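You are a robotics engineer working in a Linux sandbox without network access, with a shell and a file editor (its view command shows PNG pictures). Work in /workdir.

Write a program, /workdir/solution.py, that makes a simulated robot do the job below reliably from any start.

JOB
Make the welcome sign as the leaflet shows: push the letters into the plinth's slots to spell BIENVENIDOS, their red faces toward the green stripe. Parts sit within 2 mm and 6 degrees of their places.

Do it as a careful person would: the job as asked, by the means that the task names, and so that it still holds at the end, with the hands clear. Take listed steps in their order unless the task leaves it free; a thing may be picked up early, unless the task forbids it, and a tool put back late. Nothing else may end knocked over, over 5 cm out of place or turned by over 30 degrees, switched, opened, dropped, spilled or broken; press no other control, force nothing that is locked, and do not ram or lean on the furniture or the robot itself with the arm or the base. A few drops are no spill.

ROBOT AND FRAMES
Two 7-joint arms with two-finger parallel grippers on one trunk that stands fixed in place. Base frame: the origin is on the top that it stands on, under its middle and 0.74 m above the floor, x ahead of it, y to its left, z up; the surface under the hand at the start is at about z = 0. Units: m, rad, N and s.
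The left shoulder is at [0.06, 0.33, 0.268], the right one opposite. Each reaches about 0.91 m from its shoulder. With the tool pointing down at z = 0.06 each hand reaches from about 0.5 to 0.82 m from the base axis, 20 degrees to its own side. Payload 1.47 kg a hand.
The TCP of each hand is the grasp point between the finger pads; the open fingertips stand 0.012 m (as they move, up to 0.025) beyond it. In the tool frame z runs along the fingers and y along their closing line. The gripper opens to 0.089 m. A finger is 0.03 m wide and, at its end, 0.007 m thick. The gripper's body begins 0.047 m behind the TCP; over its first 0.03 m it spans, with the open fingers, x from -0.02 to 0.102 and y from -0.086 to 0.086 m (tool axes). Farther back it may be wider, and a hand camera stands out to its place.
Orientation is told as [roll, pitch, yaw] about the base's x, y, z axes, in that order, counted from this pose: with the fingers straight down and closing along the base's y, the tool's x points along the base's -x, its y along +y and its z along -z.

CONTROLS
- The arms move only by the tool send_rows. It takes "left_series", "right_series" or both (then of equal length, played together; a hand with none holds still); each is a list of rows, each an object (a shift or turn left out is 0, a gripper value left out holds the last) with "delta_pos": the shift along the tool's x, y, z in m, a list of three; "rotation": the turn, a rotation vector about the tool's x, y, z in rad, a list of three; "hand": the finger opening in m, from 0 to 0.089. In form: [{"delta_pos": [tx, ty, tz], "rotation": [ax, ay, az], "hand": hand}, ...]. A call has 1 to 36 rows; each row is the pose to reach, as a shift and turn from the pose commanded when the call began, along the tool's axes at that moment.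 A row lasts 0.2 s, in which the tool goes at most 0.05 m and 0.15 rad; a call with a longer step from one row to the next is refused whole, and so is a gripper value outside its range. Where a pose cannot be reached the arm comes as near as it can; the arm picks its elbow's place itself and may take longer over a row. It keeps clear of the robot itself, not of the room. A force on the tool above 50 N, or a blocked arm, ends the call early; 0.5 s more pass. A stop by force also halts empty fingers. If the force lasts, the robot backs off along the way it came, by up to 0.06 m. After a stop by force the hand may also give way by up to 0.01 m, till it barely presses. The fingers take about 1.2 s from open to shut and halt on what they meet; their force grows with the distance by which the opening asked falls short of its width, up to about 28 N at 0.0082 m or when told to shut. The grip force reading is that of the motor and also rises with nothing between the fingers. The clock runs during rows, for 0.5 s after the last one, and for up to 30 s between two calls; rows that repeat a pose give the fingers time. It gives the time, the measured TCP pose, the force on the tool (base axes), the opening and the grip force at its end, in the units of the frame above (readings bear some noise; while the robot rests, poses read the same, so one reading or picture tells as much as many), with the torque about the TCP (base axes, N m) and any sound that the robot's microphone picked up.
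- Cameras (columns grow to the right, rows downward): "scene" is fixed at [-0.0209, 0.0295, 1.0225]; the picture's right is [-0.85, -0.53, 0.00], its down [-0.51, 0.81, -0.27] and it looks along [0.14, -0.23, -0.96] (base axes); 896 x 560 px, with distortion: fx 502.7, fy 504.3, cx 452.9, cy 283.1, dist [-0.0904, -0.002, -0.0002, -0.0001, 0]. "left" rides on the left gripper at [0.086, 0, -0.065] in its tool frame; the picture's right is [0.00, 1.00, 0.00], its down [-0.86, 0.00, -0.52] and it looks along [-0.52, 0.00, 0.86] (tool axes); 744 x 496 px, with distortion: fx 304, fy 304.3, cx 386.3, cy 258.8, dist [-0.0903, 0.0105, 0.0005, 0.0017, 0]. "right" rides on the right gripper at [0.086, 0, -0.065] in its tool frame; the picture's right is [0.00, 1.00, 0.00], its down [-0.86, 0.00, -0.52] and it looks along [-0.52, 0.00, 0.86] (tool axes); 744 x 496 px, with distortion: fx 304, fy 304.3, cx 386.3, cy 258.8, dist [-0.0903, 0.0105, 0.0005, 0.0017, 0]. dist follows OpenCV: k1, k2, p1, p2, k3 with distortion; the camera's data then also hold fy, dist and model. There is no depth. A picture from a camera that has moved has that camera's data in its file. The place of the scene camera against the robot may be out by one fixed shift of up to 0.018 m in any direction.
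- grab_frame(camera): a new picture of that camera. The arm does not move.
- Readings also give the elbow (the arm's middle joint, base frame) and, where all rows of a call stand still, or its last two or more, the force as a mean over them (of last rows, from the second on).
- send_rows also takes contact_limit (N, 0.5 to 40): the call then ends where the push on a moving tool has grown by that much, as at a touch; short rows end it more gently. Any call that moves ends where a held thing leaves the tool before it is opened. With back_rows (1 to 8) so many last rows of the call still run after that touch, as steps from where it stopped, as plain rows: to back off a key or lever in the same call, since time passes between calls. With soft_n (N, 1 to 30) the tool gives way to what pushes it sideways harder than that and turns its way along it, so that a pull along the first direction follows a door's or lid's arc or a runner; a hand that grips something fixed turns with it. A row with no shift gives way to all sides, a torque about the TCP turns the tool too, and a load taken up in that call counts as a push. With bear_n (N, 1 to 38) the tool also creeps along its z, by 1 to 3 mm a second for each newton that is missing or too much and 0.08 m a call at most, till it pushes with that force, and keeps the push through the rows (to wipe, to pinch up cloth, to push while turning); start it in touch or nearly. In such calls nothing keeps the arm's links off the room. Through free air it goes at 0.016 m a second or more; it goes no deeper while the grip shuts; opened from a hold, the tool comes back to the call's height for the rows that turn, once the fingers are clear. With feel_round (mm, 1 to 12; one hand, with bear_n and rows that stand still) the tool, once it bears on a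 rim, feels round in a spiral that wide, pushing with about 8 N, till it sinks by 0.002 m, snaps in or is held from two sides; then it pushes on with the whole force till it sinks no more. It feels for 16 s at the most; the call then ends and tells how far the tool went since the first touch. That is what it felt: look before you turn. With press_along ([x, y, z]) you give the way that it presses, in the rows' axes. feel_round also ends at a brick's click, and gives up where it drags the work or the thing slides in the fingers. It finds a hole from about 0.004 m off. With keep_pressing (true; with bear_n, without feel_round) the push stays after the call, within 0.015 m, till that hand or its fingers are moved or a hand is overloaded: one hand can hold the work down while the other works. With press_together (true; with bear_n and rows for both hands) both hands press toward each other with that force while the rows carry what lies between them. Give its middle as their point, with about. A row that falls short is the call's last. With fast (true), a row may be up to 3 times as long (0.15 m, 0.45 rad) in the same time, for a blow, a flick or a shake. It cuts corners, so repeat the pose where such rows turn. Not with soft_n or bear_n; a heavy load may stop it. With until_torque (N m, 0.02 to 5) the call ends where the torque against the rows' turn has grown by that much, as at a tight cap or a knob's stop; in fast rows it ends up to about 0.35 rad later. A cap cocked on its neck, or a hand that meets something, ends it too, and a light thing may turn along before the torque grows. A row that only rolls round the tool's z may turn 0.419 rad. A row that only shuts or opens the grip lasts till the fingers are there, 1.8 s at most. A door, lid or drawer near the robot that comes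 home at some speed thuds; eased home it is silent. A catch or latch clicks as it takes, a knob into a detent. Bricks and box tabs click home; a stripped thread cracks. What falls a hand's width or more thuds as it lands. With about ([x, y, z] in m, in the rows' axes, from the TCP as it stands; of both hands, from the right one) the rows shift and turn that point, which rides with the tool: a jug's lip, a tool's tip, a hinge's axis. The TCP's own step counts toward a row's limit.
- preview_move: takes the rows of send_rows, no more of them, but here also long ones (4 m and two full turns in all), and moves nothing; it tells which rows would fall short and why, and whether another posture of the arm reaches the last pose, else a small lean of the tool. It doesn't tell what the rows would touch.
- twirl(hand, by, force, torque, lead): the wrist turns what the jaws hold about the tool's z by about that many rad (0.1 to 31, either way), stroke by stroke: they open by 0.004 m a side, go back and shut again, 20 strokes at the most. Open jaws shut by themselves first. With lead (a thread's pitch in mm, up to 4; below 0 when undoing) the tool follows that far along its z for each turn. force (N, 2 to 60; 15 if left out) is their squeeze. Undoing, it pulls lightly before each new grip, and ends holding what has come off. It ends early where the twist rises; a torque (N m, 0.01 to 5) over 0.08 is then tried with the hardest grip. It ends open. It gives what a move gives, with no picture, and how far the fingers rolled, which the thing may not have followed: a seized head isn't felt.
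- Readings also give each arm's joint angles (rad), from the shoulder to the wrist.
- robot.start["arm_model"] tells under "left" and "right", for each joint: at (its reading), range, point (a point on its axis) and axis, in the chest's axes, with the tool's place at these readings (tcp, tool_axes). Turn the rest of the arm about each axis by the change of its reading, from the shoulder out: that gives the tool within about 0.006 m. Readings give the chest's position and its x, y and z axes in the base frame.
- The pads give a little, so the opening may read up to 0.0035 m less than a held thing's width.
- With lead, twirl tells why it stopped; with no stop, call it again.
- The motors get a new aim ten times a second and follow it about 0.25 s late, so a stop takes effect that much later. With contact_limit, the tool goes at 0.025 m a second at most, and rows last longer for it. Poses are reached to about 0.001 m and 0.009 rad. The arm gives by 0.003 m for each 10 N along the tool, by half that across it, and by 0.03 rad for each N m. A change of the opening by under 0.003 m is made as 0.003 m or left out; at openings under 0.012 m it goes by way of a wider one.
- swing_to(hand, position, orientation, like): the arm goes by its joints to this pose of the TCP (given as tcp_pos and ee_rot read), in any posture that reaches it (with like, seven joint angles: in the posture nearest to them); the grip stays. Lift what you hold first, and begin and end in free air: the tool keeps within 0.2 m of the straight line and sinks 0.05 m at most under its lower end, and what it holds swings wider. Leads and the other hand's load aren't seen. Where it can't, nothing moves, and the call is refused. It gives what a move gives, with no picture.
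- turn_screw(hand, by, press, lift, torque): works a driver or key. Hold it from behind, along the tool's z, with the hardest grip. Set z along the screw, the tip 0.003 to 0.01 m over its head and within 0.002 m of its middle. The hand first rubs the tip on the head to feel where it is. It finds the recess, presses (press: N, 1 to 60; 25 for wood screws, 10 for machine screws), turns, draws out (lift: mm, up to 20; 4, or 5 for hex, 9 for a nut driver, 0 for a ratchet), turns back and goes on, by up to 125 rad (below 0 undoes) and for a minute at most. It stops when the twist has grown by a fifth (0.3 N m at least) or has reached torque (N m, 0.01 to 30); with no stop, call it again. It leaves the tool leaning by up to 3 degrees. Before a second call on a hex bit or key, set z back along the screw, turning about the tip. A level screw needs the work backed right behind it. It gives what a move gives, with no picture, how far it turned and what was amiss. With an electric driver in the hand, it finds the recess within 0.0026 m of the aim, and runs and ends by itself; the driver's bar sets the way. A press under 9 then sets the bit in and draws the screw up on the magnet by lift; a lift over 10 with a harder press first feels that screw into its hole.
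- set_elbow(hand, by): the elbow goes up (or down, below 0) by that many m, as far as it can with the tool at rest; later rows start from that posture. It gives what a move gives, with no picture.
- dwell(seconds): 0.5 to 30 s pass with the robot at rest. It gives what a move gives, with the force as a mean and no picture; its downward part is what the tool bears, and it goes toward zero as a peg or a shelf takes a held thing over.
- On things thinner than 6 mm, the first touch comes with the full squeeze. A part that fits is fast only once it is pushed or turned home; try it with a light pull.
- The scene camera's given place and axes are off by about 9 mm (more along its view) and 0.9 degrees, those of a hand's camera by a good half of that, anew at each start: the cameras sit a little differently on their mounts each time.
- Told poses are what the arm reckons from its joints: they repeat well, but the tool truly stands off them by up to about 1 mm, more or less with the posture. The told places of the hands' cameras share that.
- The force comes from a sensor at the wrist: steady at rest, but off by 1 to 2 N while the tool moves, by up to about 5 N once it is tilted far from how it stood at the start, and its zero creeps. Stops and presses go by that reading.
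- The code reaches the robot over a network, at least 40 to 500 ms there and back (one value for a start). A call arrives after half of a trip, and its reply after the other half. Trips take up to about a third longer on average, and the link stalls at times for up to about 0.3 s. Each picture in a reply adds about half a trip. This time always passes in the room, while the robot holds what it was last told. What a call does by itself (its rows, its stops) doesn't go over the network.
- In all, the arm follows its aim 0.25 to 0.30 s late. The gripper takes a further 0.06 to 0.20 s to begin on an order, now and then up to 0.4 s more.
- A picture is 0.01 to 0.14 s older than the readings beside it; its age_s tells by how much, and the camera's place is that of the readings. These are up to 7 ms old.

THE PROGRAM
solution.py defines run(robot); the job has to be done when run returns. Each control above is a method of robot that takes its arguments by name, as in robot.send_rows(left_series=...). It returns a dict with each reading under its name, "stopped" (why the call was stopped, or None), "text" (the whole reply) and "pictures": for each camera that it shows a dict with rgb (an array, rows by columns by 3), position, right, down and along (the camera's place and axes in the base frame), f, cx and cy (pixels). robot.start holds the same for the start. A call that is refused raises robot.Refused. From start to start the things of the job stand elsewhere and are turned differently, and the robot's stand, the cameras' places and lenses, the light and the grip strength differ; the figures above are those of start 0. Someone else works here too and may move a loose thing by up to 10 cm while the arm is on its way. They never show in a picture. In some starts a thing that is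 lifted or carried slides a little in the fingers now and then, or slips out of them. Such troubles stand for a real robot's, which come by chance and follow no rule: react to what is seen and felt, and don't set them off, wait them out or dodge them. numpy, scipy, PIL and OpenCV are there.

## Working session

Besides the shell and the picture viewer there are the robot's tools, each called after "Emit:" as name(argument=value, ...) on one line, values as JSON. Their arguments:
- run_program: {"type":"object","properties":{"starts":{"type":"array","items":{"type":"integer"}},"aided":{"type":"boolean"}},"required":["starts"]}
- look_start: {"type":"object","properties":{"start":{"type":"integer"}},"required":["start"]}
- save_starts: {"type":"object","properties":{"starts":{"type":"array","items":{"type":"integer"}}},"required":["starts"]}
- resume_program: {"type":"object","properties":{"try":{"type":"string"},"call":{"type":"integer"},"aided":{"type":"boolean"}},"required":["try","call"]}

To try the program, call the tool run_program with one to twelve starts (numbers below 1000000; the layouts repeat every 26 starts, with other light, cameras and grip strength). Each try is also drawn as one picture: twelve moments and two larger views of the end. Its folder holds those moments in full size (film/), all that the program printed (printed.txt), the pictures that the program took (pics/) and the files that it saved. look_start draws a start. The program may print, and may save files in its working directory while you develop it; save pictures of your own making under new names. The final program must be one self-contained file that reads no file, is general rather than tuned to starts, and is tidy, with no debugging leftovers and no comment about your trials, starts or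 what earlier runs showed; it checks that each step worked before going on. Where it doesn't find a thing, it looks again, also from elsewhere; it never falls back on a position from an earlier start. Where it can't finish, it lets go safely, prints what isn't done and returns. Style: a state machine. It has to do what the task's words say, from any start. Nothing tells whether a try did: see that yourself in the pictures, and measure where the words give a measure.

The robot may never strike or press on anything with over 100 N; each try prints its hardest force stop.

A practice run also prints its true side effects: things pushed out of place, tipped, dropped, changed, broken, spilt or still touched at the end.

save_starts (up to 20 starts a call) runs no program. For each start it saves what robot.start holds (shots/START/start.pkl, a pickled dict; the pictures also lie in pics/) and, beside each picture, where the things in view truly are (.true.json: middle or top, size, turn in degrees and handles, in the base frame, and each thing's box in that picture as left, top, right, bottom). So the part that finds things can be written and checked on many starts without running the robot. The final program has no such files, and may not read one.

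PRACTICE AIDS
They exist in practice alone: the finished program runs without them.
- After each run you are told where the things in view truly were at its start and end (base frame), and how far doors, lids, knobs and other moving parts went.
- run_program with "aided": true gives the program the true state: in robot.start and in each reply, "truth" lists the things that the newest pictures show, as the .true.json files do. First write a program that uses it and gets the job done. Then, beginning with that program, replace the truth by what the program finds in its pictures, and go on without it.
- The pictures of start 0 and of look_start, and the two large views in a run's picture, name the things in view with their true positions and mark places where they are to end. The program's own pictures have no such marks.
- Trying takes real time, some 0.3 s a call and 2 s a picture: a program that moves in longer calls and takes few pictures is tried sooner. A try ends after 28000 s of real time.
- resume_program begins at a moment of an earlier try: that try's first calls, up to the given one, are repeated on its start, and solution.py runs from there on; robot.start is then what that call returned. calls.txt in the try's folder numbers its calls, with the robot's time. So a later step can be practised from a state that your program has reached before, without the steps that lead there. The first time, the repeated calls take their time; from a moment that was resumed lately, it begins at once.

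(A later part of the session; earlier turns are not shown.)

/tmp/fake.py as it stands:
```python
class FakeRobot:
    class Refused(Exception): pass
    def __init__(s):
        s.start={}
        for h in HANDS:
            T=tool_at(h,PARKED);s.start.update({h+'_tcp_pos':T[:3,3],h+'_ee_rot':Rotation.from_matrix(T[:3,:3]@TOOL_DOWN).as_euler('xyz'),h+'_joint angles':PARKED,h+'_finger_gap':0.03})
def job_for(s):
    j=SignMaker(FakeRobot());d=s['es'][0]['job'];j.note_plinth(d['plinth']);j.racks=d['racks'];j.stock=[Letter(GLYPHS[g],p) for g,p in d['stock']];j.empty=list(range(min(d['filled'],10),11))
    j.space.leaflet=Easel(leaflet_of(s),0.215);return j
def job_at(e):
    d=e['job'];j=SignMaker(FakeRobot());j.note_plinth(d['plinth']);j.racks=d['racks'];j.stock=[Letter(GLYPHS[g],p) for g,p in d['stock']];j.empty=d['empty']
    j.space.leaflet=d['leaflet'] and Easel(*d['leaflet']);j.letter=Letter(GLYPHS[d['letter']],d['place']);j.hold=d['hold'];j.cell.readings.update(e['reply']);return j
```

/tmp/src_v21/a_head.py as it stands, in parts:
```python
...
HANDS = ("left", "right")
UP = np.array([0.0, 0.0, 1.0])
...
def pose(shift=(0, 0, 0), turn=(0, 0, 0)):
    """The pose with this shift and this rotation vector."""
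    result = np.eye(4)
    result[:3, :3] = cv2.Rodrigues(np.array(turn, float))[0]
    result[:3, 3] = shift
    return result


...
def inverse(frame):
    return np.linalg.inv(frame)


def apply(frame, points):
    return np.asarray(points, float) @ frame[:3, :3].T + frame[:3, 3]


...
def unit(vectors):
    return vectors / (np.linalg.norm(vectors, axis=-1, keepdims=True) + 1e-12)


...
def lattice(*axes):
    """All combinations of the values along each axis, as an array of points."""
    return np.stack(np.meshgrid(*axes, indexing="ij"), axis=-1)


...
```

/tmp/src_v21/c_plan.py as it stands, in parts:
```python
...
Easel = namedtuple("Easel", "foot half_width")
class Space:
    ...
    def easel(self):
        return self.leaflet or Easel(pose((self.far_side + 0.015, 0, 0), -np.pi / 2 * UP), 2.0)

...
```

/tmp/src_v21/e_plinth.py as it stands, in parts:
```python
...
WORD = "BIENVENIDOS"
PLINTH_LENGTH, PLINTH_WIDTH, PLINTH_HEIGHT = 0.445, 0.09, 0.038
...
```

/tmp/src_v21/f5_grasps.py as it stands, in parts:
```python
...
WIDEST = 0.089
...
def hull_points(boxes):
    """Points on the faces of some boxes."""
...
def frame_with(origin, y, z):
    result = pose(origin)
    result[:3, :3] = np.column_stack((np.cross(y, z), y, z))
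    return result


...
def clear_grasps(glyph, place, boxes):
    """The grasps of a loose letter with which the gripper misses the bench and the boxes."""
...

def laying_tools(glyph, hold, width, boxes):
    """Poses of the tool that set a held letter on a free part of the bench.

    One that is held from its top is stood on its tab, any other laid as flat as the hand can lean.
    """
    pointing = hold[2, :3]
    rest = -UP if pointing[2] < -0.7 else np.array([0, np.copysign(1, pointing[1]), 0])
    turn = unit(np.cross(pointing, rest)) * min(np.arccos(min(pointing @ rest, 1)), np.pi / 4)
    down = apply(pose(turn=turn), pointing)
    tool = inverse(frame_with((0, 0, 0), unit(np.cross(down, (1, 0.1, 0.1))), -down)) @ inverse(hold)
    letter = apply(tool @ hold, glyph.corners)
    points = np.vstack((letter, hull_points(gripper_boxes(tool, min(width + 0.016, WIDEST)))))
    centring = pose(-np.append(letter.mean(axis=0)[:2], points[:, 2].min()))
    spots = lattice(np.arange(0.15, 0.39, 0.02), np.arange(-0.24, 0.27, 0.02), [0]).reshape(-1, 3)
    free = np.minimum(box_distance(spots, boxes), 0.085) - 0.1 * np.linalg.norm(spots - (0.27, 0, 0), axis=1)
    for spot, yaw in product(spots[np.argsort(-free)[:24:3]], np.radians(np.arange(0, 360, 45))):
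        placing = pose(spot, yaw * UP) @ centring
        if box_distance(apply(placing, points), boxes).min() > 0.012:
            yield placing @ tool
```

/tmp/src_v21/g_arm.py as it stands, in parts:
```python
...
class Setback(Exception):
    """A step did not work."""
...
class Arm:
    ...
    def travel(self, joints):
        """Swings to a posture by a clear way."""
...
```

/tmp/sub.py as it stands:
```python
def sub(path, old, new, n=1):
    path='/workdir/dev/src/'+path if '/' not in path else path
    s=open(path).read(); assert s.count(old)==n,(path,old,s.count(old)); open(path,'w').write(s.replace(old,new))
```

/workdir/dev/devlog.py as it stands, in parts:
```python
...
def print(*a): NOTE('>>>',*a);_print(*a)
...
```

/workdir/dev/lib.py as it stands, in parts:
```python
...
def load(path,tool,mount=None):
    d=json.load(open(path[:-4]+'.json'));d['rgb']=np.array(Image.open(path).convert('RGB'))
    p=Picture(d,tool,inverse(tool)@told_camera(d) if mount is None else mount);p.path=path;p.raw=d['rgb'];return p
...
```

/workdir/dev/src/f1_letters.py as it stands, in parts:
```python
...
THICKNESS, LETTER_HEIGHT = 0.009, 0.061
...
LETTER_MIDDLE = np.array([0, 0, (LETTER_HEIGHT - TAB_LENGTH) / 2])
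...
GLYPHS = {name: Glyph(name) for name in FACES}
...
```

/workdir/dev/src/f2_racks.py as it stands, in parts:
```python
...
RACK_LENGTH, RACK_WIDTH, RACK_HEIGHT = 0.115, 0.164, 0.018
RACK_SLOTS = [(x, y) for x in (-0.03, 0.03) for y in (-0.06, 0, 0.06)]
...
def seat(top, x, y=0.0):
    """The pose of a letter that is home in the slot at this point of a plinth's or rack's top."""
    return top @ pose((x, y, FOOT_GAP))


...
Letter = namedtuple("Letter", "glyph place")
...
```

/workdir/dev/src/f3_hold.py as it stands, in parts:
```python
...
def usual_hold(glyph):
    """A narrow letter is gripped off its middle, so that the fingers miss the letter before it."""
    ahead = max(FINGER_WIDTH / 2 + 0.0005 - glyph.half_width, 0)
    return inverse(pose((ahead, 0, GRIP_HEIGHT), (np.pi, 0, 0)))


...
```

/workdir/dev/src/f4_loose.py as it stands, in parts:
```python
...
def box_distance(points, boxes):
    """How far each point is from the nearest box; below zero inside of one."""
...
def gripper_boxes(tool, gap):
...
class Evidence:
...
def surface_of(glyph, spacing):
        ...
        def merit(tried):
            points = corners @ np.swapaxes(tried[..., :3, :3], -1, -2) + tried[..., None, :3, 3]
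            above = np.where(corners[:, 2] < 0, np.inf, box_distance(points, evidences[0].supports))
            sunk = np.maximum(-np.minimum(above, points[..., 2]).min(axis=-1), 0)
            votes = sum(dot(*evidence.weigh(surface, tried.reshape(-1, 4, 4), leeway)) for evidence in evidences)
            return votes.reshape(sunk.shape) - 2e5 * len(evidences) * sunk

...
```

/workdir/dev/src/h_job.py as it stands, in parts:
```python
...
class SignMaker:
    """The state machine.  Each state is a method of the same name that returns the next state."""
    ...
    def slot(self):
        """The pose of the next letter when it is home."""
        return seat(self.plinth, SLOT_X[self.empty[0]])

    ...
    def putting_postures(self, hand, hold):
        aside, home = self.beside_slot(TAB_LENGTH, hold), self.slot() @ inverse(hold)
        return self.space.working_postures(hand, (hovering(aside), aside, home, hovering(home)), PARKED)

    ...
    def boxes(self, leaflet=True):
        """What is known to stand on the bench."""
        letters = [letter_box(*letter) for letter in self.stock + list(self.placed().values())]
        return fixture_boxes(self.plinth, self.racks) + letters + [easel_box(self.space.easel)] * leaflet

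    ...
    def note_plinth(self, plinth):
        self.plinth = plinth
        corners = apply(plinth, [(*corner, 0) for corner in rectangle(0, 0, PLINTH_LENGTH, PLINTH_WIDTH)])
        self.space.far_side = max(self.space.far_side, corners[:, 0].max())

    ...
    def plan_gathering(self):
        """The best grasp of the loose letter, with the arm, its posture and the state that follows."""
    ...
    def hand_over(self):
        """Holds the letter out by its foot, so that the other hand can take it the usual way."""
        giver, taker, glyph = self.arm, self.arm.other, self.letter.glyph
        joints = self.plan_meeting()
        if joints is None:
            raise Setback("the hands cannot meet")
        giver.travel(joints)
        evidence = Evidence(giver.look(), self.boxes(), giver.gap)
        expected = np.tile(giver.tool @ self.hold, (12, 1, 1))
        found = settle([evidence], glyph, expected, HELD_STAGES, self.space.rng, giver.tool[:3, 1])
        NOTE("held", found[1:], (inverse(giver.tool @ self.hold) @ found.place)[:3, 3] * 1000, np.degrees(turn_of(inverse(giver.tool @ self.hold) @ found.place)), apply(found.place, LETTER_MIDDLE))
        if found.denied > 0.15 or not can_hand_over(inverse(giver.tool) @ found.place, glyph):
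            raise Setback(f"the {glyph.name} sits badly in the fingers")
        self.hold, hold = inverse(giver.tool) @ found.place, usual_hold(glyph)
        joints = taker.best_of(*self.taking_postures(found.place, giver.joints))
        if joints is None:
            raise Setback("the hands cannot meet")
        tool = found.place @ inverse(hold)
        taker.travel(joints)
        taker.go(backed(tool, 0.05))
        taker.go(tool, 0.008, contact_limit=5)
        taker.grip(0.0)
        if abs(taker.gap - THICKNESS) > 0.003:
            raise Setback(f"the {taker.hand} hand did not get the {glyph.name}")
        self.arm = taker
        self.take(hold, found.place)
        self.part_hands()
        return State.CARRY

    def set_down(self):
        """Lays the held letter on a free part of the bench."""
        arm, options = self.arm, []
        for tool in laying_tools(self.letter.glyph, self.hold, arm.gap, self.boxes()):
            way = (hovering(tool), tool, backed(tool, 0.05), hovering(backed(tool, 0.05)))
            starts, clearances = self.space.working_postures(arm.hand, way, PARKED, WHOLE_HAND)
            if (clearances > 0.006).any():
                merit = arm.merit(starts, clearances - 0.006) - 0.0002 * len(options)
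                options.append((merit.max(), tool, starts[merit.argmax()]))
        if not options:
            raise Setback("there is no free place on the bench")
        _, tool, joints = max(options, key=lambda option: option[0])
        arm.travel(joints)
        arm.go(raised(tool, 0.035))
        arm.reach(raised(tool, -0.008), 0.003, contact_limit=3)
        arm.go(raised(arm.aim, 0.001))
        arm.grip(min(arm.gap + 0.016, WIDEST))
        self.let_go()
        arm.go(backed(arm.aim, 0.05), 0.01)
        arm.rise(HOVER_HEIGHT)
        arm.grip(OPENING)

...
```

```bash
cd /workdir; ls shots/0 shots/0/pics; python3 - <<'E'
import json,glob
seen={}
for f in glob.glob('shots/0/pics/*.true.json'):
    d=json.load(open(f))
    d=d if isinstance(d,list) else d.get('things',d)
    for t in d: seen[t['name']]=t
for t in seen.values(): print(t)
E
cat dev/src/f2_racks.py | head -30; grep -n "def seat" -A4 dev/src/e_plinth.py; head -20 dev/src/e_plinth.py
```

```text
shots/0:
pics
start.pkl

shots/0/pics:
000_left.json
000_left.png
000_left.true.json
000_right.json
000_right.png
000_right.true.json
000_scene.json
000_scene.png
000_scene.true.json
{'name': 'sign plinth', 'centre': [0.244, -0.181, 0.019], 'size': [0.445, 0.09, 0.038], 'yaw': -106.0, 'tilt': 0, 'foot_top_z': [0.0, 0.038], 'box': [52, -34, 504, 145]}
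{'name': 'red letter b', 'centre': [0.175, -0.52, 0.043], 'size': [0.035, 0.009, 0.073], 'yaw': -90.0, 'tilt': 0, 'foot_top_z': [0.007, 0.08]}
{'name': 'red letter i', 'centre': [0.175, -0.46, 0.043], 'size': [0.022, 0.009, 0.073], 'yaw': -90.0, 'tilt': 0, 'foot_top_z': [0.007, 0.08]}
{'name': 'red letter e', 'centre': [0.235, -0.52, 0.043], 'size': [0.032, 0.009, 0.073], 'yaw': -90.0, 'tilt': 0, 'foot_top_z': [0.007, 0.08], 'box': [-4, 38, 24, 55]}
{'name': 'red letter n', 'centre': [0.175, 0.15, 0.043], 'size': [0.037, 0.009, 0.073], 'yaw': -90.0, 'tilt': 0, 'foot_top_z': [0.007, 0.08]}
{'name': 'red letter v', 'centre': [0.115, 0.21, 0.043], 'size': [0.039, 0.009, 0.073], 'yaw': -90.0, 'tilt': 0, 'foot_top_z': [0.007, 0.08]}
{'name': 'red letter d', 'centre': [0.115, -0.52, 0.043], 'size': [0.034, 0.009, 0.073], 'yaw': -90.0, 'tilt': 0, 'foot_top_z': [0.007, 0.08]}
{'name': 'red letter o', 'centre': [0.235, 0.21, 0.043], 'size': [0.034, 0.009, 0.073], 'yaw': -90.0, 'tilt': 0, 'foot_top_z': [0.007, 0.08], 'box': [628, 10, 705, 42]}
{'name': 'red letter s', 'centre': [0.115, 0.15, 0.043], 'size': [0.033, 0.009, 0.073], 'yaw': -90.0, 'tilt': 0, 'foot_top_z': [0.007, 0.08]}
{'name': 'leaflet', 'centre': [0.504, -0.119, 0.133], 'size': [0.42, 0.193, 0.265], 'yaw': -97.0, 'tilt': 0, 'foot_top_z': [0.0, 0.265], 'box': [88, 159, 538, 448]}
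# ---------------------------------------------------------------------------------------------
# The racks.  A rack's frame lies in the middle of its top, with its slots along x.
# ---------------------------------------------------------------------------------------------

RACK_LENGTH, RACK_WIDTH, RACK_HEIGHT = 0.115, 0.164, 0.018
RACK_SLOTS = [(x, y) for x in (-0.03, 0.03) for y in (-0.06, 0, 0.06)]
HALF_TURN = pose(turn=np.pi * UP)


def is_rack_grey(rgb):
    r, g, b = np.moveaxis(rgb, -1, 0)
    return (b > 0.92 * r) & (b < 1.5 * r) & (g > 0.92 * r) & (g < 1.1 * b) & (b > 0.12) & (b < 0.8)


def guess_racks(picture):
    """The poses, to within a few mm, of the grey plates with red or tan letters that the picture shows."""
    step, half = 0.002, 60
    grid = lattice(np.arange(-0.15, 0.65, step), np.arange(-0.85, 0.6, step), [RACK_HEIGHT])[:, :, 0]
    rgb = cv2.blur(picture.colours_at(grid), (2, 2))
    light, blueness = rgb.max(axis=-1), rgb[..., 2] / (rgb[..., 0] + 1e-6)
    shade = light / np.clip(cv2.morphologyEx(light, cv2.MORPH_CLOSE, np.ones((101, 101))), 0.3, 1)
    grey = is_rack_grey(rgb) & (shade > 0.3) & (shade < np.where(blueness > 1.06, 0.8, 0.55))
    bench = ~grey & (shade > np.where(blueness > 1, 0.7, 0.6))
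    around = lattice(*[np.arange(-half, half + 1) * step] * 2)
    yaws, scores = np.radians(np.arange(0, 180, 3)), []
    for yaw in yaws:
        local = around @ pose(turn=yaw * UP)[:2, :2]
        outside = (abs(local) - (RACK_LENGTH / 2, RACK_WIDTH / 2)).max(axis=-1)
        kernel = ((outside < 0) * 2.0 - (outside < 0.012)).astype(np.float32)
        scores.append(cv2.filter2D(grey.astype(np.float32) - bench, -1, kernel) / (outside < 0).sum())
# ---------------------------------------------------------------------------------------------
# The plinth.  Its frame lies in the middle of its top, x in reading direction, y away from the stripe.
# ---------------------------------------------------------------------------------------------

WORD = "BIENVENIDOS"
PLINTH_LENGTH, PLINTH_WIDTH, PLINTH_HEIGHT = 0.445, 0.09, 0.038
SLOT_X = np.array([-186.7, -153.2, -121.3, -81.7, -38.6, 1.8, 41.4, 76.1, 109.3, 148.7, 187.5]) / 1000
SLOT_LENGTH, SLOT_WIDTH = 0.014, 0.009
STRIPE_Y, STRIPE_LENGTH, STRIPE_WIDTH = -0.034, 0.405, 0.0058
ARM_ERROR = (0.0005,) * 3 + (0.0012,) * 3
FINGER_WIDTH, FINGER_THICKNESS = 0.03, 0.007
FINGERTIP = 0.0233              # beyond the TCP, with the fingers half open
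MOUNT_ERROR = (0.006,) * 3 + (0.012,) * 3


def plinth_edges(empty):
    """The edges on the plinth's top, with those of the empty slots, which are given by their numbers."""
    outline = line_edges(rectangle(0, 0, PLINTH_LENGTH, PLINTH_WIDTH), WARMTH, 0.005, 0.008)
    stripe = rectangle(0, STRIPE_Y, STRIPE_LENGTH, STRIPE_WIDTH)
    slots = [rectangle(x, 0, SLOT_LENGTH, SLOT_WIDTH) for x in SLOT_X[empty]]
```

```bash
cd /workdir; cat > /tmp/scen.py <<'E'
exec(open('/workdir/dev/lib.py').read());exec(open('/tmp/fake.py').read())
def NOTE(*a):pass
def layout(n):
    seen={}
    for s in (n,n+26):
      for f in glob.glob(f'/workdir/shots/{s}/pics/*.true.json'):
        d=json.load(open(f));d=d if isinstance(d,list) else d.get('things',d)
        for t in d:
            if t['name']!='leaflet' or t['centre'][1]<0.3: seen[t['name']]=t
    return seen
LAY={n:layout(n) for n in range(26)};LAY={n:l for n,l in LAY.items() if 'sign plinth' in l and 'leaflet' in l}
def scene(n,k,rng):
    L=LAY[n];j=SignMaker(FakeRobot());t=L['sign plinth']
    j.note_plinth(pose((*t['centre'][:2],PLINTH_HEIGHT),np.radians(t['yaw'])*UP))
    x=0.125 if n==18 else 0.175
    j.racks=[pose((x,y,RACK_HEIGHT),-np.pi/2*UP) for y in (-0.49,0.18)]
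    seats=[seat(r,*s) for r in j.racks for s in RACK_SLOTS];seats=[seats[i] for i in rng.permutation(12)]
    j.stock=[Letter(GLYPHS[WORD[i]],seats[i]) for i in range(k+1,11)];j.empty=list(range(k,11))
    t=L['leaflet'];j.space.leaflet=Easel(pose((*t['centre'][:2],0),np.radians(t['yaw'])*UP)@pose((0,-0.0965,0)),0.215)
    j.letter=Letter(GLYPHS[WORD[k]],seats[k]);return j
def flat_at(x,y,yaw,up,z=0): return pose((x,y,z+THICKNESS/2),yaw*UP)@pose(turn=(up*np.pi/2,0,0))@pose(-LETTER_MIDDLE)
def plot(j,extra=(),sc=500):
    im=np.full((int(0.75*sc),int(1.3*sc),3),255,np.uint8)
    P=lambda p:np.round(np.column_stack(((0.5-p[:,1])*sc,(0.65-p[:,0])*sc))).astype(np.int32)
    for b in j.boxes()[1:]:
        c=apply(b.frame,lattice(*[(-1,1)]*3).reshape(-1,3)*b.half)
        if b.half[2]>0.03 and b.half[0]>0.1: c=apply(j.space.easel.foot,[(s*0.215,t,0) for s in(-1,1) for t in (0,0.155)])
        cv2.polylines(im,[cv2.convexHull(P(c))],True,(120,120,120),1)
    for c,r in (((0,0),0.04),((0.06,0.33),0.065),((0.06,-0.33),0.065)): cv2.circle(im,tuple(P(np.array([c]))[0]),int(r*sc),(0,0,0),1)
    for pts,col in extra: cv2.polylines(im,[cv2.convexHull(P(pts))],True,col,1)
    return im
def sheet(ims,cols,out='/workdir/dev/m1.png'):
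    ims=list(ims)+[ims[0]*0]*(-len(ims)%cols);cv2.imwrite(out,np.vstack([np.hstack(ims[i:i+cols]) for i in range(0,len(ims),cols)]))
E
cat > /tmp/c1.py <<'E'
exec(open('/tmp/scen.py').read())
print(list(LAY))
rng=np.random.default_rng(0);ims=[]
for n in LAY:
    j=scene(n,0,rng);row=''
    for k in range(11):
        j.empty=list(range(k,11));g=GLYPHS[WORD[k]]
        row+=''.join(h[0] if len(j.putting_postures(h,usual_hold(g))[0]) else '-' for h in HANDS)+' '
    print(n,LAY[n]['sign plinth']['centre'][:2],LAY[n]['sign plinth']['yaw'],row)
    j.empty=list(range(11));im=plot(j,sc=240);cv2.putText(im,str(n),(5,15),0,0.5,(0,0,255));ims.append(im)
sheet(ims,5)
E
python3 /tmp/c1.py; grep -n "MAST" dev/src/b_kin.py; grep -n "LETTER_MIDDLE\|^THICK\|TAB\b\|corners" dev/src/f1_letters.py
```

```text
[0, 1, 2, 3, 4, 5, 6, 7, 8, 9, 10, 12, 13, 14, 15, 16, 17, 18, 19, 20, 21, 22, 23, 24, 25]
0 [0.244, -0.181] -106.0 lr lr lr lr lr lr lr lr -r -r -r 
1 [0.241, -0.189] -81.0 lr lr lr lr lr lr lr lr lr lr -r 
2 [0.301, -0.275] 91.0 -r -r -r -r lr lr lr lr lr lr lr 
3 [0.26, -0.15] 81.0 lr lr lr lr lr lr lr lr lr lr lr 
4 [0.233, -0.121] 108.0 lr lr lr lr lr lr lr lr lr lr lr 
5 [0.217, -0.172] -80.0 lr lr lr lr lr lr lr lr lr lr -r 
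6 [0.222, -0.182] -93.0 lr lr lr lr lr lr lr lr lr -r -r 
7 [0.233, -0.206] -78.0 lr lr lr lr lr lr lr lr lr -r -r 
8 [0.216, -0.208] 93.0 -r -r -r lr lr lr lr lr lr lr lr 
9 [0.226, -0.156] -89.0 lr lr lr lr lr lr lr lr lr lr lr 
10 [0.217, -0.147] 99.0 lr lr lr lr lr lr lr lr lr lr lr 
12 [0.202, -0.181] -81.0 lr lr lr lr lr lr lr lr lr lr -r 
13 [0.203, -0.192] -86.0 lr lr lr lr lr lr lr lr lr -r -r 
14 [0.24, -0.145] 82.0 -r lr lr lr lr lr lr lr lr lr lr 
15 [0.206, -0.207] 89.0 -r -r -r lr lr lr lr lr lr lr lr 
16 [0.248, -0.181] -100.0 lr lr lr lr lr lr lr lr lr lr -r 
17 [0.221, -0.197] -90.0 lr lr lr lr lr lr lr lr lr -r -r 
18 [0.194, -0.206] -92.0 lr lr lr lr lr lr -r -r -r -r -r 
19 [0.211, -0.135] -96.0 lr lr lr lr lr lr lr lr lr -r -r 
20 [0.233, -0.187] -89.0 lr lr lr lr lr lr lr lr lr lr -r 
21 [0.219, -0.164] -90.0 lr lr lr lr lr lr lr lr lr lr -r 
22 [0.222, -0.167] -93.0 lr lr lr lr lr lr lr lr lr -r -r 
23 [0.222, -0.179] -89.0 lr lr lr lr lr lr lr lr lr lr -r 
24 [0.21, -0.197] -94.0 lr lr lr lr lr lr lr -r -r -r -r 
25 [0.255, -0.112] -77.0 lr lr lr lr lr lr lr lr lr lr lr 
46:MAST = np.array([
6:THICKNESS, LETTER_HEIGHT = 0.009, 0.061
8:LETTER_MIDDLE = np.array([0, 0, (LETTER_HEIGHT - TAB_LENGTH) / 2])
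34:TAB = np.array([(-7, 0), (-7, -10.5), (-5.5, -12), (5.5, -12), (7, -10.5), (7, 0)]) / 1000
51:        self.rim = np.vstack((self.loops[0], TAB))
52:        self.corners = np.vstack([on_side(self.rim, side) for side in (FRONT, BACK)])
79:    corners = apply(place, [(x, 0, z) for x in (-0.02, 0.02) for z in (0, LETTER_HEIGHT)])
80:    cosine = unit(corners.mean(axis=0) - picture.frame[:3, 3]) @ place[:3, 1]
81:    return cosine * picture.shows(picture.project(corners)).all()
```

View /workdir/dev/m1.png

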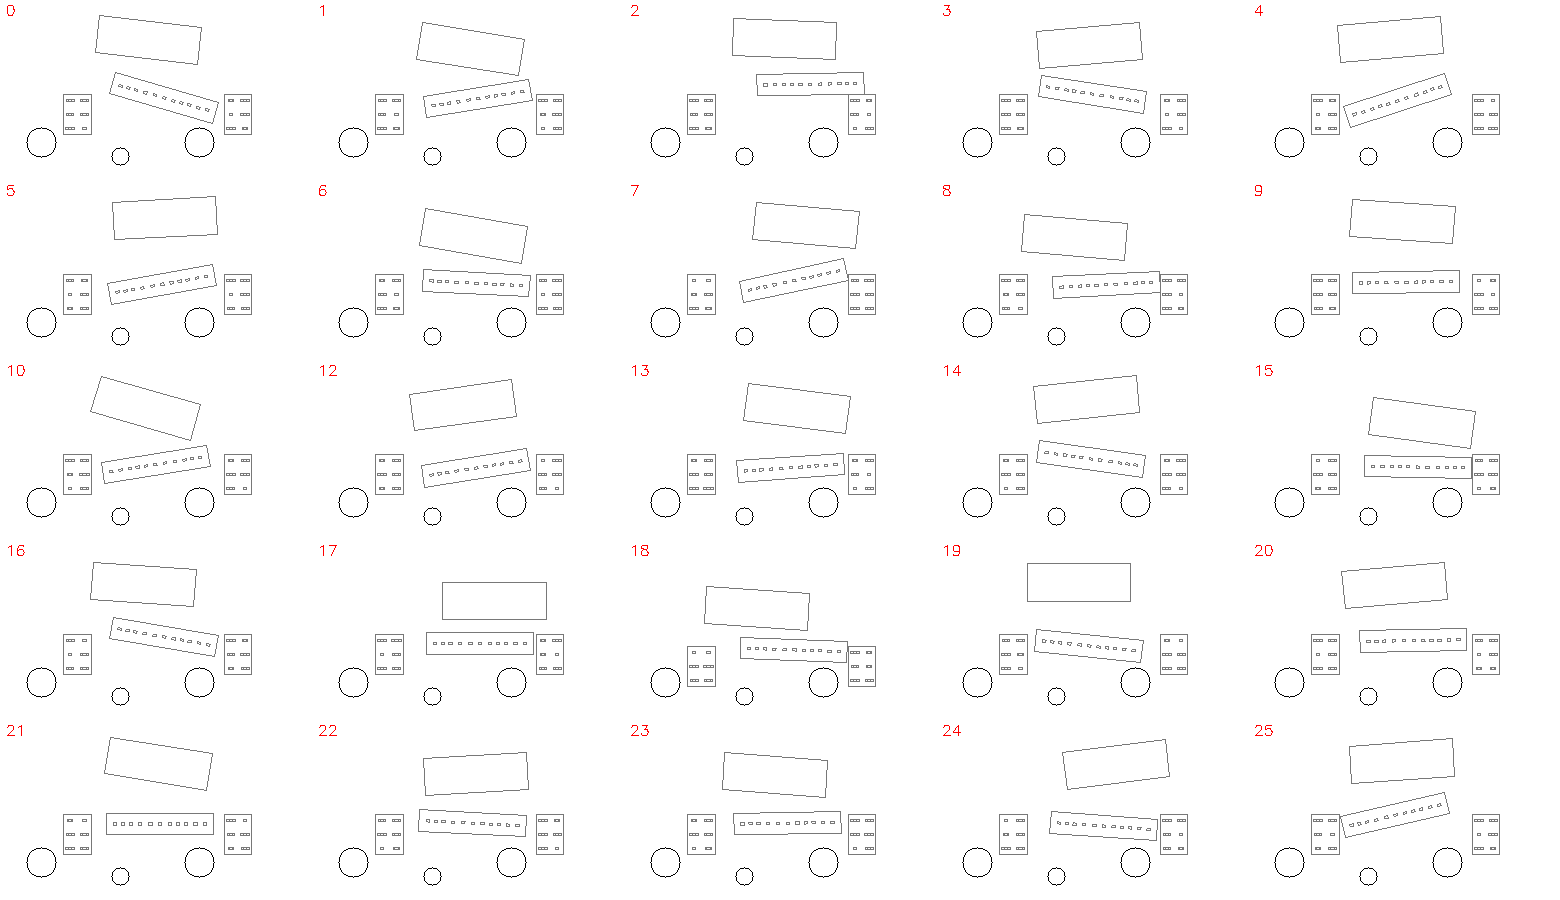

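```bash
cd /workdir; sed -n 40,56p dev/src/b_kin.py; python3 - <<'E'
exec(open('/tmp/sub.py').read())
s=open('/workdir/dev/src/f5_grasps.py').read()
i=s.index('def laying_tools')
s=s[:i]+'''def free_spots(boxes):
    """Spots on the bench with room for a letter: first those that are roomy and between the arms."""
    spots = lattice(np.arange(0.1, 0.42, 0.01), np.arange(-0.68, 0.3, 0.01), [0]).reshape(-1, 3)
    room = np.minimum(box_distance(spots, boxes), 0.06)
    worth = np.where(room > 0.03, room - 0.1 * np.linalg.norm(spots - (0.27, 0, 0), axis=1), -1)
    while worth.max() > -1:
        spot = spots[worth.argmax()]
        worth[np.linalg.norm(spots - spot, axis=1) < 0.04] = -1
        yield spot


def laying_tools(glyph, hold, width, boxes):
    """Poses of the tool that set a held letter on a free part of the bench.

    One that is held from its top is stood on its tab, any other is leant so that it comes to lie flat.
    """
    pointing = hold[2, :3]
    rests = [-UP] if pointing[2] < -0.7 else [(0, side, 0) for side in (1, -1) if side * pointing[1] > -0.3]
    ways = []
    for rest in rests:
        turn = unit(np.cross(pointing, rest)) * min(np.arccos(min(pointing @ rest, 1)), np.pi / 6)
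        down = apply(pose(turn=turn), pointing)
        tool = inverse(frame_with((0, 0, 0), unit(np.cross(down, (1, 0.1, 0.1))), -down)) @ inverse(hold)
        letter = apply(tool @ hold, glyph.corners)
        points = np.vstack((letter, hull_points(gripper_boxes(tool, min(width + 0.016, WIDEST)))))
        centring = pose(-np.append(letter.mean(axis=0)[:2], points[:, 2].min()))
        ways.append((centring @ tool, apply(centring, points)))
    for spot, yaw, (tool, points) in product(free_spots(boxes), np.radians(np.arange(0, 360, 45)), ways):
        placing = pose(spot, yaw * UP)
        if box_distance(apply(placing, points), boxes).min() > 0.012:
            yield placing @ tool


'''
open('/workdir/dev/src/f5_grasps.py','w').write(s)
sub('h_job.py','''    def set_down(self):
        """Lays the held letter on a free part of the bench."""
        arm, options = self.arm, []
        for tool in laying_tools(self.letter.glyph, self.hold, arm.gap, self.boxes()):
''','''    def plan_laying(self):
        """The tool's pose that sets the held letter down, and the posture over it."""
        arm, options = self.arm, []
        for tool in laying_tools(self.letter.glyph, self.hold, arm.gap, self.boxes()):
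''')
sub('h_job.py','''                options.append((merit.max(), tool, starts[merit.argmax()]))
        if not options:
            raise Setback("there is no free place on the bench")
        _, tool, joints = max(options, key=lambda option: option[0])
        arm.travel(joints)
''','''                options.append((merit.max(), tool, starts[merit.argmax()]))
                if len(options) > 3:
                    break
        if not options:
            raise Setback("there is no free place on the bench")
        return max(options, key=lambda option: option[0])[1:]

    def set_down(self):
        arm, (tool, joints) = self.arm, self.plan_laying()
        arm.travel(joints)
''')
sub('h_job.py','found.denied > 0.15 or not can_hand','found.denied > 0.25 or not can_hand')
E
cat > /tmp/c2.py <<'E'
exec(open('/tmp/scen.py').read())
rng=np.random.default_rng(0)
def holds(g):
    H=lambda o,y,z:inverse(frame_with(o,np.array(y,float),np.array(z,float)))
    return dict(usual=(usual_hold(g),0.009),side=(H((0.02,0,0.03),(0,1,0),(-1,0,0)),0.009),upside=(H((0,0,-0.005),(0,1,0),(0,0,1)),0.009),
        flat=(H((0,-0.018,0.003),(1,0,0),(0,1,0)),2*g.half_width),lean=(H((0,-0.014,-0.012),(1,0,0),unit(np.array([0,1,1.]))),2*g.half_width))
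for n in list(LAY)[int(sys.argv[1])::2]:
    k=int(rng.integers(11));j=scene(n,k,rng);g=j.letter.glyph;o=[]
    for h in HANDS:
        j.arm=j.cell.arms[h]
        for name,(H,w) in holds(g).items():
            j.hold=H;j.cell.readings[h+'_finger_gap']=w;t0=time.process_time()
            try: tool,q=j.plan_laying();p=apply(tool@H,LETTER_MIDDLE);o.append('%s %.2f,%.2f %.0fs'%(name[0],p[0],p[1],time.process_time()-t0))
            except Setback: o.append(name+' NONE %.0fs'%(time.process_time()-t0))
        o.append('||')
    print(n,k,*o,flush=True)
E
python3 /tmp/c2.py 0 > /tmp/o0 & python3 /tmp/c2.py 1 > /tmp/o1; wait; cat /tmp/o0 /tmp/o1
```

```text
CAPSULE_RADIUS = CAPSULES[:, 7]
MOVING = slice(3, None)
FINGERS, WHOLE_HAND = 1, 4       # how many of the last capsules they are
OWN_PAIRS = np.array([(i, j) for i, a in enumerate(CAPSULE_LINK) for j, b in enumerate(CAPSULE_LINK)
                      if a <= 3 and b >= 5 and b - a >= 3]).T
# The mast between the arms: foot, plate, pole and head.
MAST = np.array([
    (0, 0, 0, 0, 0, 0.06, 0.05),
    (0.05, 0, 0.1, -0.07, 0, 0.1, 0.03),
    (0, 0, 0.1, -0.12, 0, 0.7, 0.022),
    (-0.1, 0, 0.78, -0.11, 0, 0.78, 0.09)])


def link_frames(hand, joints):
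    """The poses of base, links and tool, for each row of joint angles."""
    angles = np.array(joints, float).reshape(-1, 7)
    angles[:, 3] = np.pi - angles[:, 3]
0 9 u 0.19,0.02 0s s 0.19,0.02 0s u 0.19,0.02 0s f 0.19,0.02 0s l 0.18,-0.02 0s || u 0.19,0.02 0s s 0.19,0.02 0s u 0.19,0.02 0s f 0.19,0.02 0s l 0.19,0.02 0s ||
2 3 u 0.27,0.01 0s s 0.27,0.00 0s u 0.27,0.01 0s f 0.27,0.00 0s l 0.27,0.02 0s || u 0.27,0.01 0s s 0.27,0.02 0s u 0.27,0.01 0s f 0.27,0.00 0s l 0.27,0.00 0s ||
4 3 u 0.30,0.02 0s s 0.31,0.02 0s u 0.30,0.02 0s f 0.31,0.02 0s l 0.30,0.02 0s || u 0.30,0.02 0s s 0.30,0.01 0s u 0.30,0.02 0s f 0.31,0.02 0s l 0.30,0.01 0s ||
6 5 u 0.31,0.09 0s s 0.31,0.10 0s u 0.31,0.09 0s f 0.31,0.10 0s l 0.31,0.08 0s || u 0.31,0.09 0s s 0.31,0.09 0s u 0.31,0.09 0s f 0.32,0.09 0s l 0.31,0.08 0s ||
8 3 u 0.29,0.06 0s s 0.29,0.05 0s u 0.29,0.06 0s f 0.30,0.06 0s l 0.29,0.06 0s || u 0.29,0.06 0s s 0.29,0.07 0s u 0.29,0.06 0s f 0.29,0.05 0s l 0.29,0.06 0s ||
10 7 u 0.30,0.00 0s s 0.30,0.02 0s u 0.29,0.01 0s f 0.32,-0.00 0s l 0.30,0.02 0s || u 0.30,0.00 0s s 0.29,-0.01 0s u 0.29,0.01 0s f 0.31,-0.01 0s l 0.30,-0.02 0s ||
13 2 u 0.30,0.00 0s s 0.31,0.00 0s u 0.30,0.00 0s f 0.31,0.00 0s l 0.30,0.01 0s || u 0.30,0.00 0s s 0.30,-0.00 0s u 0.30,0.00 0s f 0.31,-0.00 0s l 0.30,-0.01 0s ||
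15 0 u 0.30,0.07 0s s 0.30,0.06 0s u 0.30,0.07 0s f 0.30,0.07 0s l 0.30,0.07 0s || u 0.30,0.07 0s s 0.30,0.07 0s u 0.30,0.07 0s f 0.31,0.07 0s l 0.31,0.06 0s ||
17 9 u 0.33,0.02 0s s 0.33,0.02 0s u 0.33,0.02 0s f 0.33,0.02 0s l 0.33,0.02 0s || u 0.33,0.02 0s s 0.33,0.02 0s u 0.33,0.02 0s f 0.33,0.02 0s l 0.33,0.02 0s ||
19 10 u 0.33,-0.01 0s s 0.33,0.12 1s u 0.33,-0.01 0s f 0.33,-0.01 0s l 0.33,-0.01 0s || u 0.33,-0.01 0s s 0.33,0.12 1s u 0.33,-0.01 0s f 0.33,-0.01 0s l 0.33,-0.05 0s ||
21 4 u 0.33,0.00 0s s 0.32,0.01 0s u 0.33,-0.00 0s f 0.34,0.01 0s l 0.33,0.01 0s || u 0.33,0.00 0s s 0.32,-0.01 0s u 0.33,0.00 0s f 0.34,-0.00 0s l 0.33,-0.01 0s ||
23 1 u 0.32,0.14 0s s 0.31,0.15 1s u 0.31,0.14 0s f 0.34,0.14 0s l 0.32,0.16 0s || u 0.32,0.14 0s s 0.34,0.14 1s u 0.33,0.15 0s f 0.34,0.14 0s l 0.32,0.16 0s ||
25 9 u 0.33,0.03 0s s 0.32,0.07 0s u 0.33,0.03 0s f 0.33,0.03 0s l 0.33,0.03 0s || u 0.33,0.03 0s s 0.32,0.07 0s u 0.33,0.03 0s f 0.32,0.07 0s l 0.33,0.03 0s ||
1 9 u 0.32,0.00 0s s 0.32,0.00 0s u 0.32,-0.00 0s f 0.32,-0.00 0s l 0.32,0.04 0s || u 0.32,0.00 0s s 0.32,0.00 0s u 0.32,0.00 0s f 0.32,-0.00 0s l 0.32,-0.00 0s ||
3 3 u 0.18,0.02 0s s 0.19,0.02 0s u 0.18,0.02 0s f 0.18,0.01 0s l 0.17,-0.01 0s || u 0.18,0.02 0s s 0.19,0.02 0s u 0.18,0.02 0s f 0.18,0.01 0s l 0.18,0.01 0s ||
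5 3 u 0.29,0.02 0s s 0.30,0.02 0s u 0.29,0.02 0s f 0.30,0.02 0s l 0.29,0.02 0s || u 0.29,0.02 0s s 0.29,0.01 0s u 0.29,0.02 0s f 0.30,0.02 0s l 0.29,0.01 0s ||
7 5 u 0.30,0.00 0s s 0.31,0.00 0s u 0.30,0.00 0s f 0.31,0.00 0s l 0.30,-0.01 0s || u 0.30,0.00 0s s 0.30,-0.00 0s u 0.30,0.00 0s f 0.31,0.00 0s l 0.30,-0.01 0s ||
9 3 u 0.33,-0.00 0s s 0.33,0.01 0s u 0.33,0.00 0s f 0.34,-0.00 0s l 0.33,-0.01 0s || u 0.33,0.00 0s s 0.33,-0.01 0s u 0.33,0.00 0s f 0.34,-0.00 0s l 0.33,-0.01 0s ||
12 7 u 0.28,0.00 0s s 0.30,-0.00 0s u 0.27,-0.00 0s f 0.29,-0.01 0s l 0.28,0.06 0s || u 0.28,0.00 0s s 0.27,-0.01 0s u 0.27,0.01 0s f 0.29,-0.01 0s l 0.28,-0.02 0s ||
14 2 u 0.16,0.04 0s s 0.15,-0.04 1s u 0.16,0.04 0s f 0.16,0.03 0s l 0.14,-0.00 0s || u 0.16,0.04 0s s 0.16,0.00 1s u 0.16,0.04 0s f 0.16,0.03 0s l 0.14,-0.00 0s ||
16 0 u 0.18,0.05 0s s 0.17,0.00 0s u 0.18,0.05 0s f 0.19,0.05 0s l 0.33,0.10 0s || u 0.18,0.05 0s s 0.17,-0.01 0s u 0.18,0.05 0s f 0.19,0.04 0s l 0.33,0.10 0s ||
18 9 u 0.24,0.07 0s s 0.24,0.07 0s u 0.24,0.07 0s f 0.24,0.07 1s l 0.24,0.07 0s || u 0.24,0.07 0s s 0.24,0.07 0s u 0.24,0.07 0s f 0.24,0.07 1s l 0.24,0.07 0s ||
20 10 u 0.31,0.08 0s s 0.31,0.08 0s u 0.31,0.08 0s f 0.31,0.08 0s l 0.31,0.08 0s || u 0.31,0.08 0s s 0.31,0.08 0s u 0.31,0.08 0s f 0.31,0.08 0s l 0.32,0.14 0s ||
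22 4 u 0.33,0.09 0s s 0.32,0.14 0s u 0.33,0.09 0s f 0.34,0.09 0s l 0.32,0.14 0s || u 0.33,0.09 0s s 0.34,0.09 0s u 0.33,0.09 0s f 0.34,0.09 0s l 0.32,0.14 0s ||
24 1 u 0.33,0.01 0s s 0.32,0.02 0s u 0.32,0.01 0s f 0.34,0.02 0s l 0.33,-0.01 0s || u 0.33,0.01 0s s 0.34,0.02 0s u 0.33,0.00 0s f 0.35,0.01 0s l 0.34,0.04 0s ||
```

```bash
cd /workdir; cat > /tmp/c3.py <<'E'
exec(open('/tmp/scen.py').read())
part=int(sys.argv[1]);rng=np.random.default_rng(part);out=[]
for n in list(LAY)[part::2]:
  for rep in range(12):
    k=int(rng.integers(11));j=scene(n,k,rng);g=j.letter.glyph;B=j.boxes()
    a,b=j.letter.place[:3,3],j.slot()[:3,3]
    while True:
        p=a+(b-a)*rng.uniform()+rng.normal(0,0.045,3);z=0
        for top,l,w in [(j.plinth,PLINTH_LENGTH,PLINTH_WIDTH)]+[(r,RACK_LENGTH,RACK_WIDTH) for r in j.racks]:
            q=apply(inverse(top),p)
            if abs(q[0])<l/2 and abs(q[1])<w/2: z=top[2,3]
        P=flat_at(p[0],p[1],rng.uniform(0,7),rng.choice([-1,1]),z+0.0002);C=apply(P,surface_of(g,0.003).points)
        if box_distance(C,B).min()>0 and min(np.linalg.norm(C[:,:2]-c,axis=1).min()-r for c,r in (((0,0),0.045),((0.06,0.33),0.065),((0.06,-0.33),0.065)))>0: break
    j.letter=Letter(g,P);t0=time.process_time()
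    try: gr,arm,q,on=j.plan_gathering();r=on.name
    except Setback: r='NONE%d'%len(list(clear_grasps(g,P,B)))
    out.append(dict(n=n,k=k,stock=[(l.glyph.name,l.place) for l in j.stock],P=P,r=r,z=z));print(n,k,g.name,p[:2],z,r,'%.1f'%(time.process_time()-t0),flush=True)
pickle.dump(out,open(f'/tmp/c3_{part}.pkl','wb'))
E
python3 /tmp/c3.py 0 > /tmp/o0 & python3 /tmp/c3.py 1 > /tmp/o1; wait; cat /tmp/o0 /tmp/o1 | awk '{print $(NF-2), $(NF-1)}' | sed 's/NONE[1-9][0-9]*/NONEreach/' | sort | uniq -c; grep -h NONE /tmp/o0 /tmp/o1
```

```text
     61 0 HAND_OVER
     54 0 LAY_DOWN
      7 0 NONE0
     26 0 NONEreach
     14 0.018 HAND_OVER
     12 0.018 LAY_DOWN
      6 0.018 NONE0
      1 0.018 NONEreach
     75 0.038 HAND_OVER
     39 0.038 LAY_DOWN
      3 0.038 NONE0
      2 0.038 NONEreach
4 0 B [0.1478 0.1644] 0.018 NONE0 2.3
6 1 I [0.1502 0.1625] 0.018 NONE0 2.2
10 0 B [ 0.1642 -0.383 ] 0 NONE9 1.1
10 10 S [ 0.1438 -0.358 ] 0 NONE90 2.5
10 4 V [ 0.1042 -0.2515] 0 NONE95 2.4
10 2 E [0.0804 0.068 ] 0 NONE74 3.6
13 2 E [0.1826 0.0702] 0 NONE0 1.0
13 0 B [ 0.128  -0.2682] 0 NONE42 1.6
13 9 O [ 0.112  -0.0159] 0 NONE32 2.2
15 0 B [ 0.2107 -0.4729] 0.018 NONE0 2.4
15 7 I [ 0.1081 -0.0224] 0 NONE77 3.1
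17 2 E [0.1799 0.0836] 0 NONE0 1.0
17 8 D [ 0.1546 -0.3898] 0 NONE0 1.0
19 1 I [0.126  0.2303] 0.018 NONE17 2.2
21 9 O [ 0.0887 -0.0073] 0 NONE92 2.9
21 3 N [0.1223 0.0513] 0 NONE40 3.1
21 2 E [0.1373 0.1444] 0.018 NONE0 2.5
23 1 I [0.1415 0.2081] 0.018 NONE0 2.0
23 8 D [0.083  0.0139] 0 NONE105 3.0
1 5 E [ 0.1831 -0.3366] 0 NONE40 1.6
1 8 D [0.1372 0.0351] 0 NONE47 2.8
3 3 N [ 0.1563 -0.3803] 0 NONE43 1.5
3 1 I [ 0.1915 -0.3317] 0.038 NONE55 3.4
5 2 E [ 0.1581 -0.3166] 0 NONE35 1.7
5 3 N [0.1462 0.0767] 0 NONE0 1.0
5 6 N [ 0.2347 -0.0659] 0.038 NONE0 2.4
7 3 N [ 0.0561 -0.4262] 0 NONE25 1.1
7 1 I [0.125  0.0358] 0 NONE24 2.0
9 4 V [ 0.1301 -0.0301] 0 NONE35 1.8
9 6 N [ 0.1563 -0.3174] 0 NONE26 1.5
9 7 I [0.1768 0.0957] 0 NONE0 1.0
12 4 V [ 0.1928 -0.4652] 0.018 NONE0 2.1
12 7 I [ 0.1374 -0.4021] 0 NONE20 1.1
12 9 O [ 0.1592 -0.3835] 0 NONE0 1.1
12 4 V [ 0.1311 -0.0203] 0.038 NONE55 3.8
14 1 I [ 0.1442 -0.2892] 0 NONE28 1.5
16 2 E [ 0.1102 -0.401 ] 0 NONE33 1.5
16 8 D [ 0.2908 -0.1802] 0.038 NONE0 2.7
20 3 N [ 0.166 -0.285] 0 NONE8 1.1
20 9 O [ 0.1663 -0.3555] 0 NONE2 1.1
20 9 O [ 0.1571 -0.3856] 0 NONE8 1.3
22 10 S [0.118  0.0095] 0 NONE97 4.9
22 7 I [ 0.2062 -0.043 ] 0.038 NONE0 2.8
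22 7 I [ 0.1503 -0.3436] 0 NONE10 1.2
22 0 B [0.1872 0.0841] 0 NONE0 1.0
```

```bash
cd /workdir; cp -r dev/src /tmp/src_v22; sed -n 1,40p dev/src/b_kin.py; grep -n "def plan_laying" dev/src/h_job.py; grep -n "def free_spots" dev/src/f5_grasps.py; ls -la /tmp/c3_*.pkl
```

```text
# ---------------------------------------------------------------------------------------------
# The arms' kinematics and shape.  The left arm is the mirror image of the right one.
# ---------------------------------------------------------------------------------------------

SHOULDER = np.array([0.06, -0.33, 0.268])
MIRROR = np.diag([1.0, -1.0, 1.0, 1.0])
UPPER_ARM = (0.0525, 0.293)
FOREARM = (0.0775, 0.3425)
WRIST = (0.076, 0.097)
FLANGE_TO_TCP = 0.15
JOINT_LOW = np.array([-3.054, -2.024, -3.054, 0.45, -3.054, -1.658, -3.054])
JOINT_HIGH = np.array([3.054, 2.059, 3.054, 3.159, 3.054, 3.106, 3.054])
LINKS = [pose(shift, (quarters * np.pi / 2, 0, 0)) for shift, quarters in (
    ((0, 0, SHOULDER[2]), 0), ((0, 0, 0), -1), ((0, -UPPER_ARM[1], 0), 1), ((UPPER_ARM[0], 0, 0), 1),
    ((FOREARM[0], -FOREARM[1], 0), 1), ((0, 0, 0), 1), ((*WRIST, 0), -1))]
TOOL = 8

# Capsules: the link's number, two points in the link's frame, the radius.
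CAPSULES = np.array([
    (0, 0, 0, 0, 0, 0, 0.16, 0.046),
    (1, 0, 0, -0.11, 0, 0, 0, 0.046),
    (1, 0, -0.012, 0, 0, 0.04, 0, 0.048),
    (2, 0, 0, 0.07, 0, -0.125, 0.07, 0.048),
    (2, 0, -0.125, 0.07, 0, -0.125, 0, 0.048),
    (2, 0, -0.125, 0, 0, -0.19, 0, 0.044),
    (3, 0, 0, -0.1, 0.0525, 0, 0, 0.044),
    (3, 0.0525, 0.015, 0, 0.0525, -0.04, 0, 0.044),
    (4, 0, 0, 0.06, 0.0775, -0.085, 0.06, 0.04),
    (4, 0.0775, -0.085, 0.06, 0.0775, -0.085, 0, 0.042),
    (4, 0.0775, -0.085, 0, 0.0775, -0.16, 0, 0.04),
    (5, 0, 0, -0.17, 0, 0.055, -0.09, 0.033),
    (5, 0, 0.055, -0.09, 0, 0.055, 0, 0.033),
    (6, 0, 0, 0, 0.076, -0.01, 0, 0.04),
    (6, 0.076, -0.01, 0, 0.076, 0.07, 0, 0.04),
    (TOOL, 0, 0, -0.15, 0, 0, -0.08, 0.04),
    (TOOL, 0, -0.015, -0.08, 0, 0.015, -0.08, 0.038),
    (TOOL, 0.086, 0, -0.072, 0.04, 0, -0.125, 0.022),
    (TOOL, 0, 0, -0.03, 0, 0, 0.035, 0.035)])
CAPSULE_LINK = CAPSULES[:, 0].astype(int)
CAPSULE_RADIUS = CAPSULES[:, 7]
549:    def plan_laying(self):
103:def free_spots(boxes):
-rw-r--r-- 1 agent agent 169645 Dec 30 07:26 /tmp/c3_0.pkl
-rw-r--r-- 1 agent agent 139576 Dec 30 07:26 /tmp/c3_1.pkl
```

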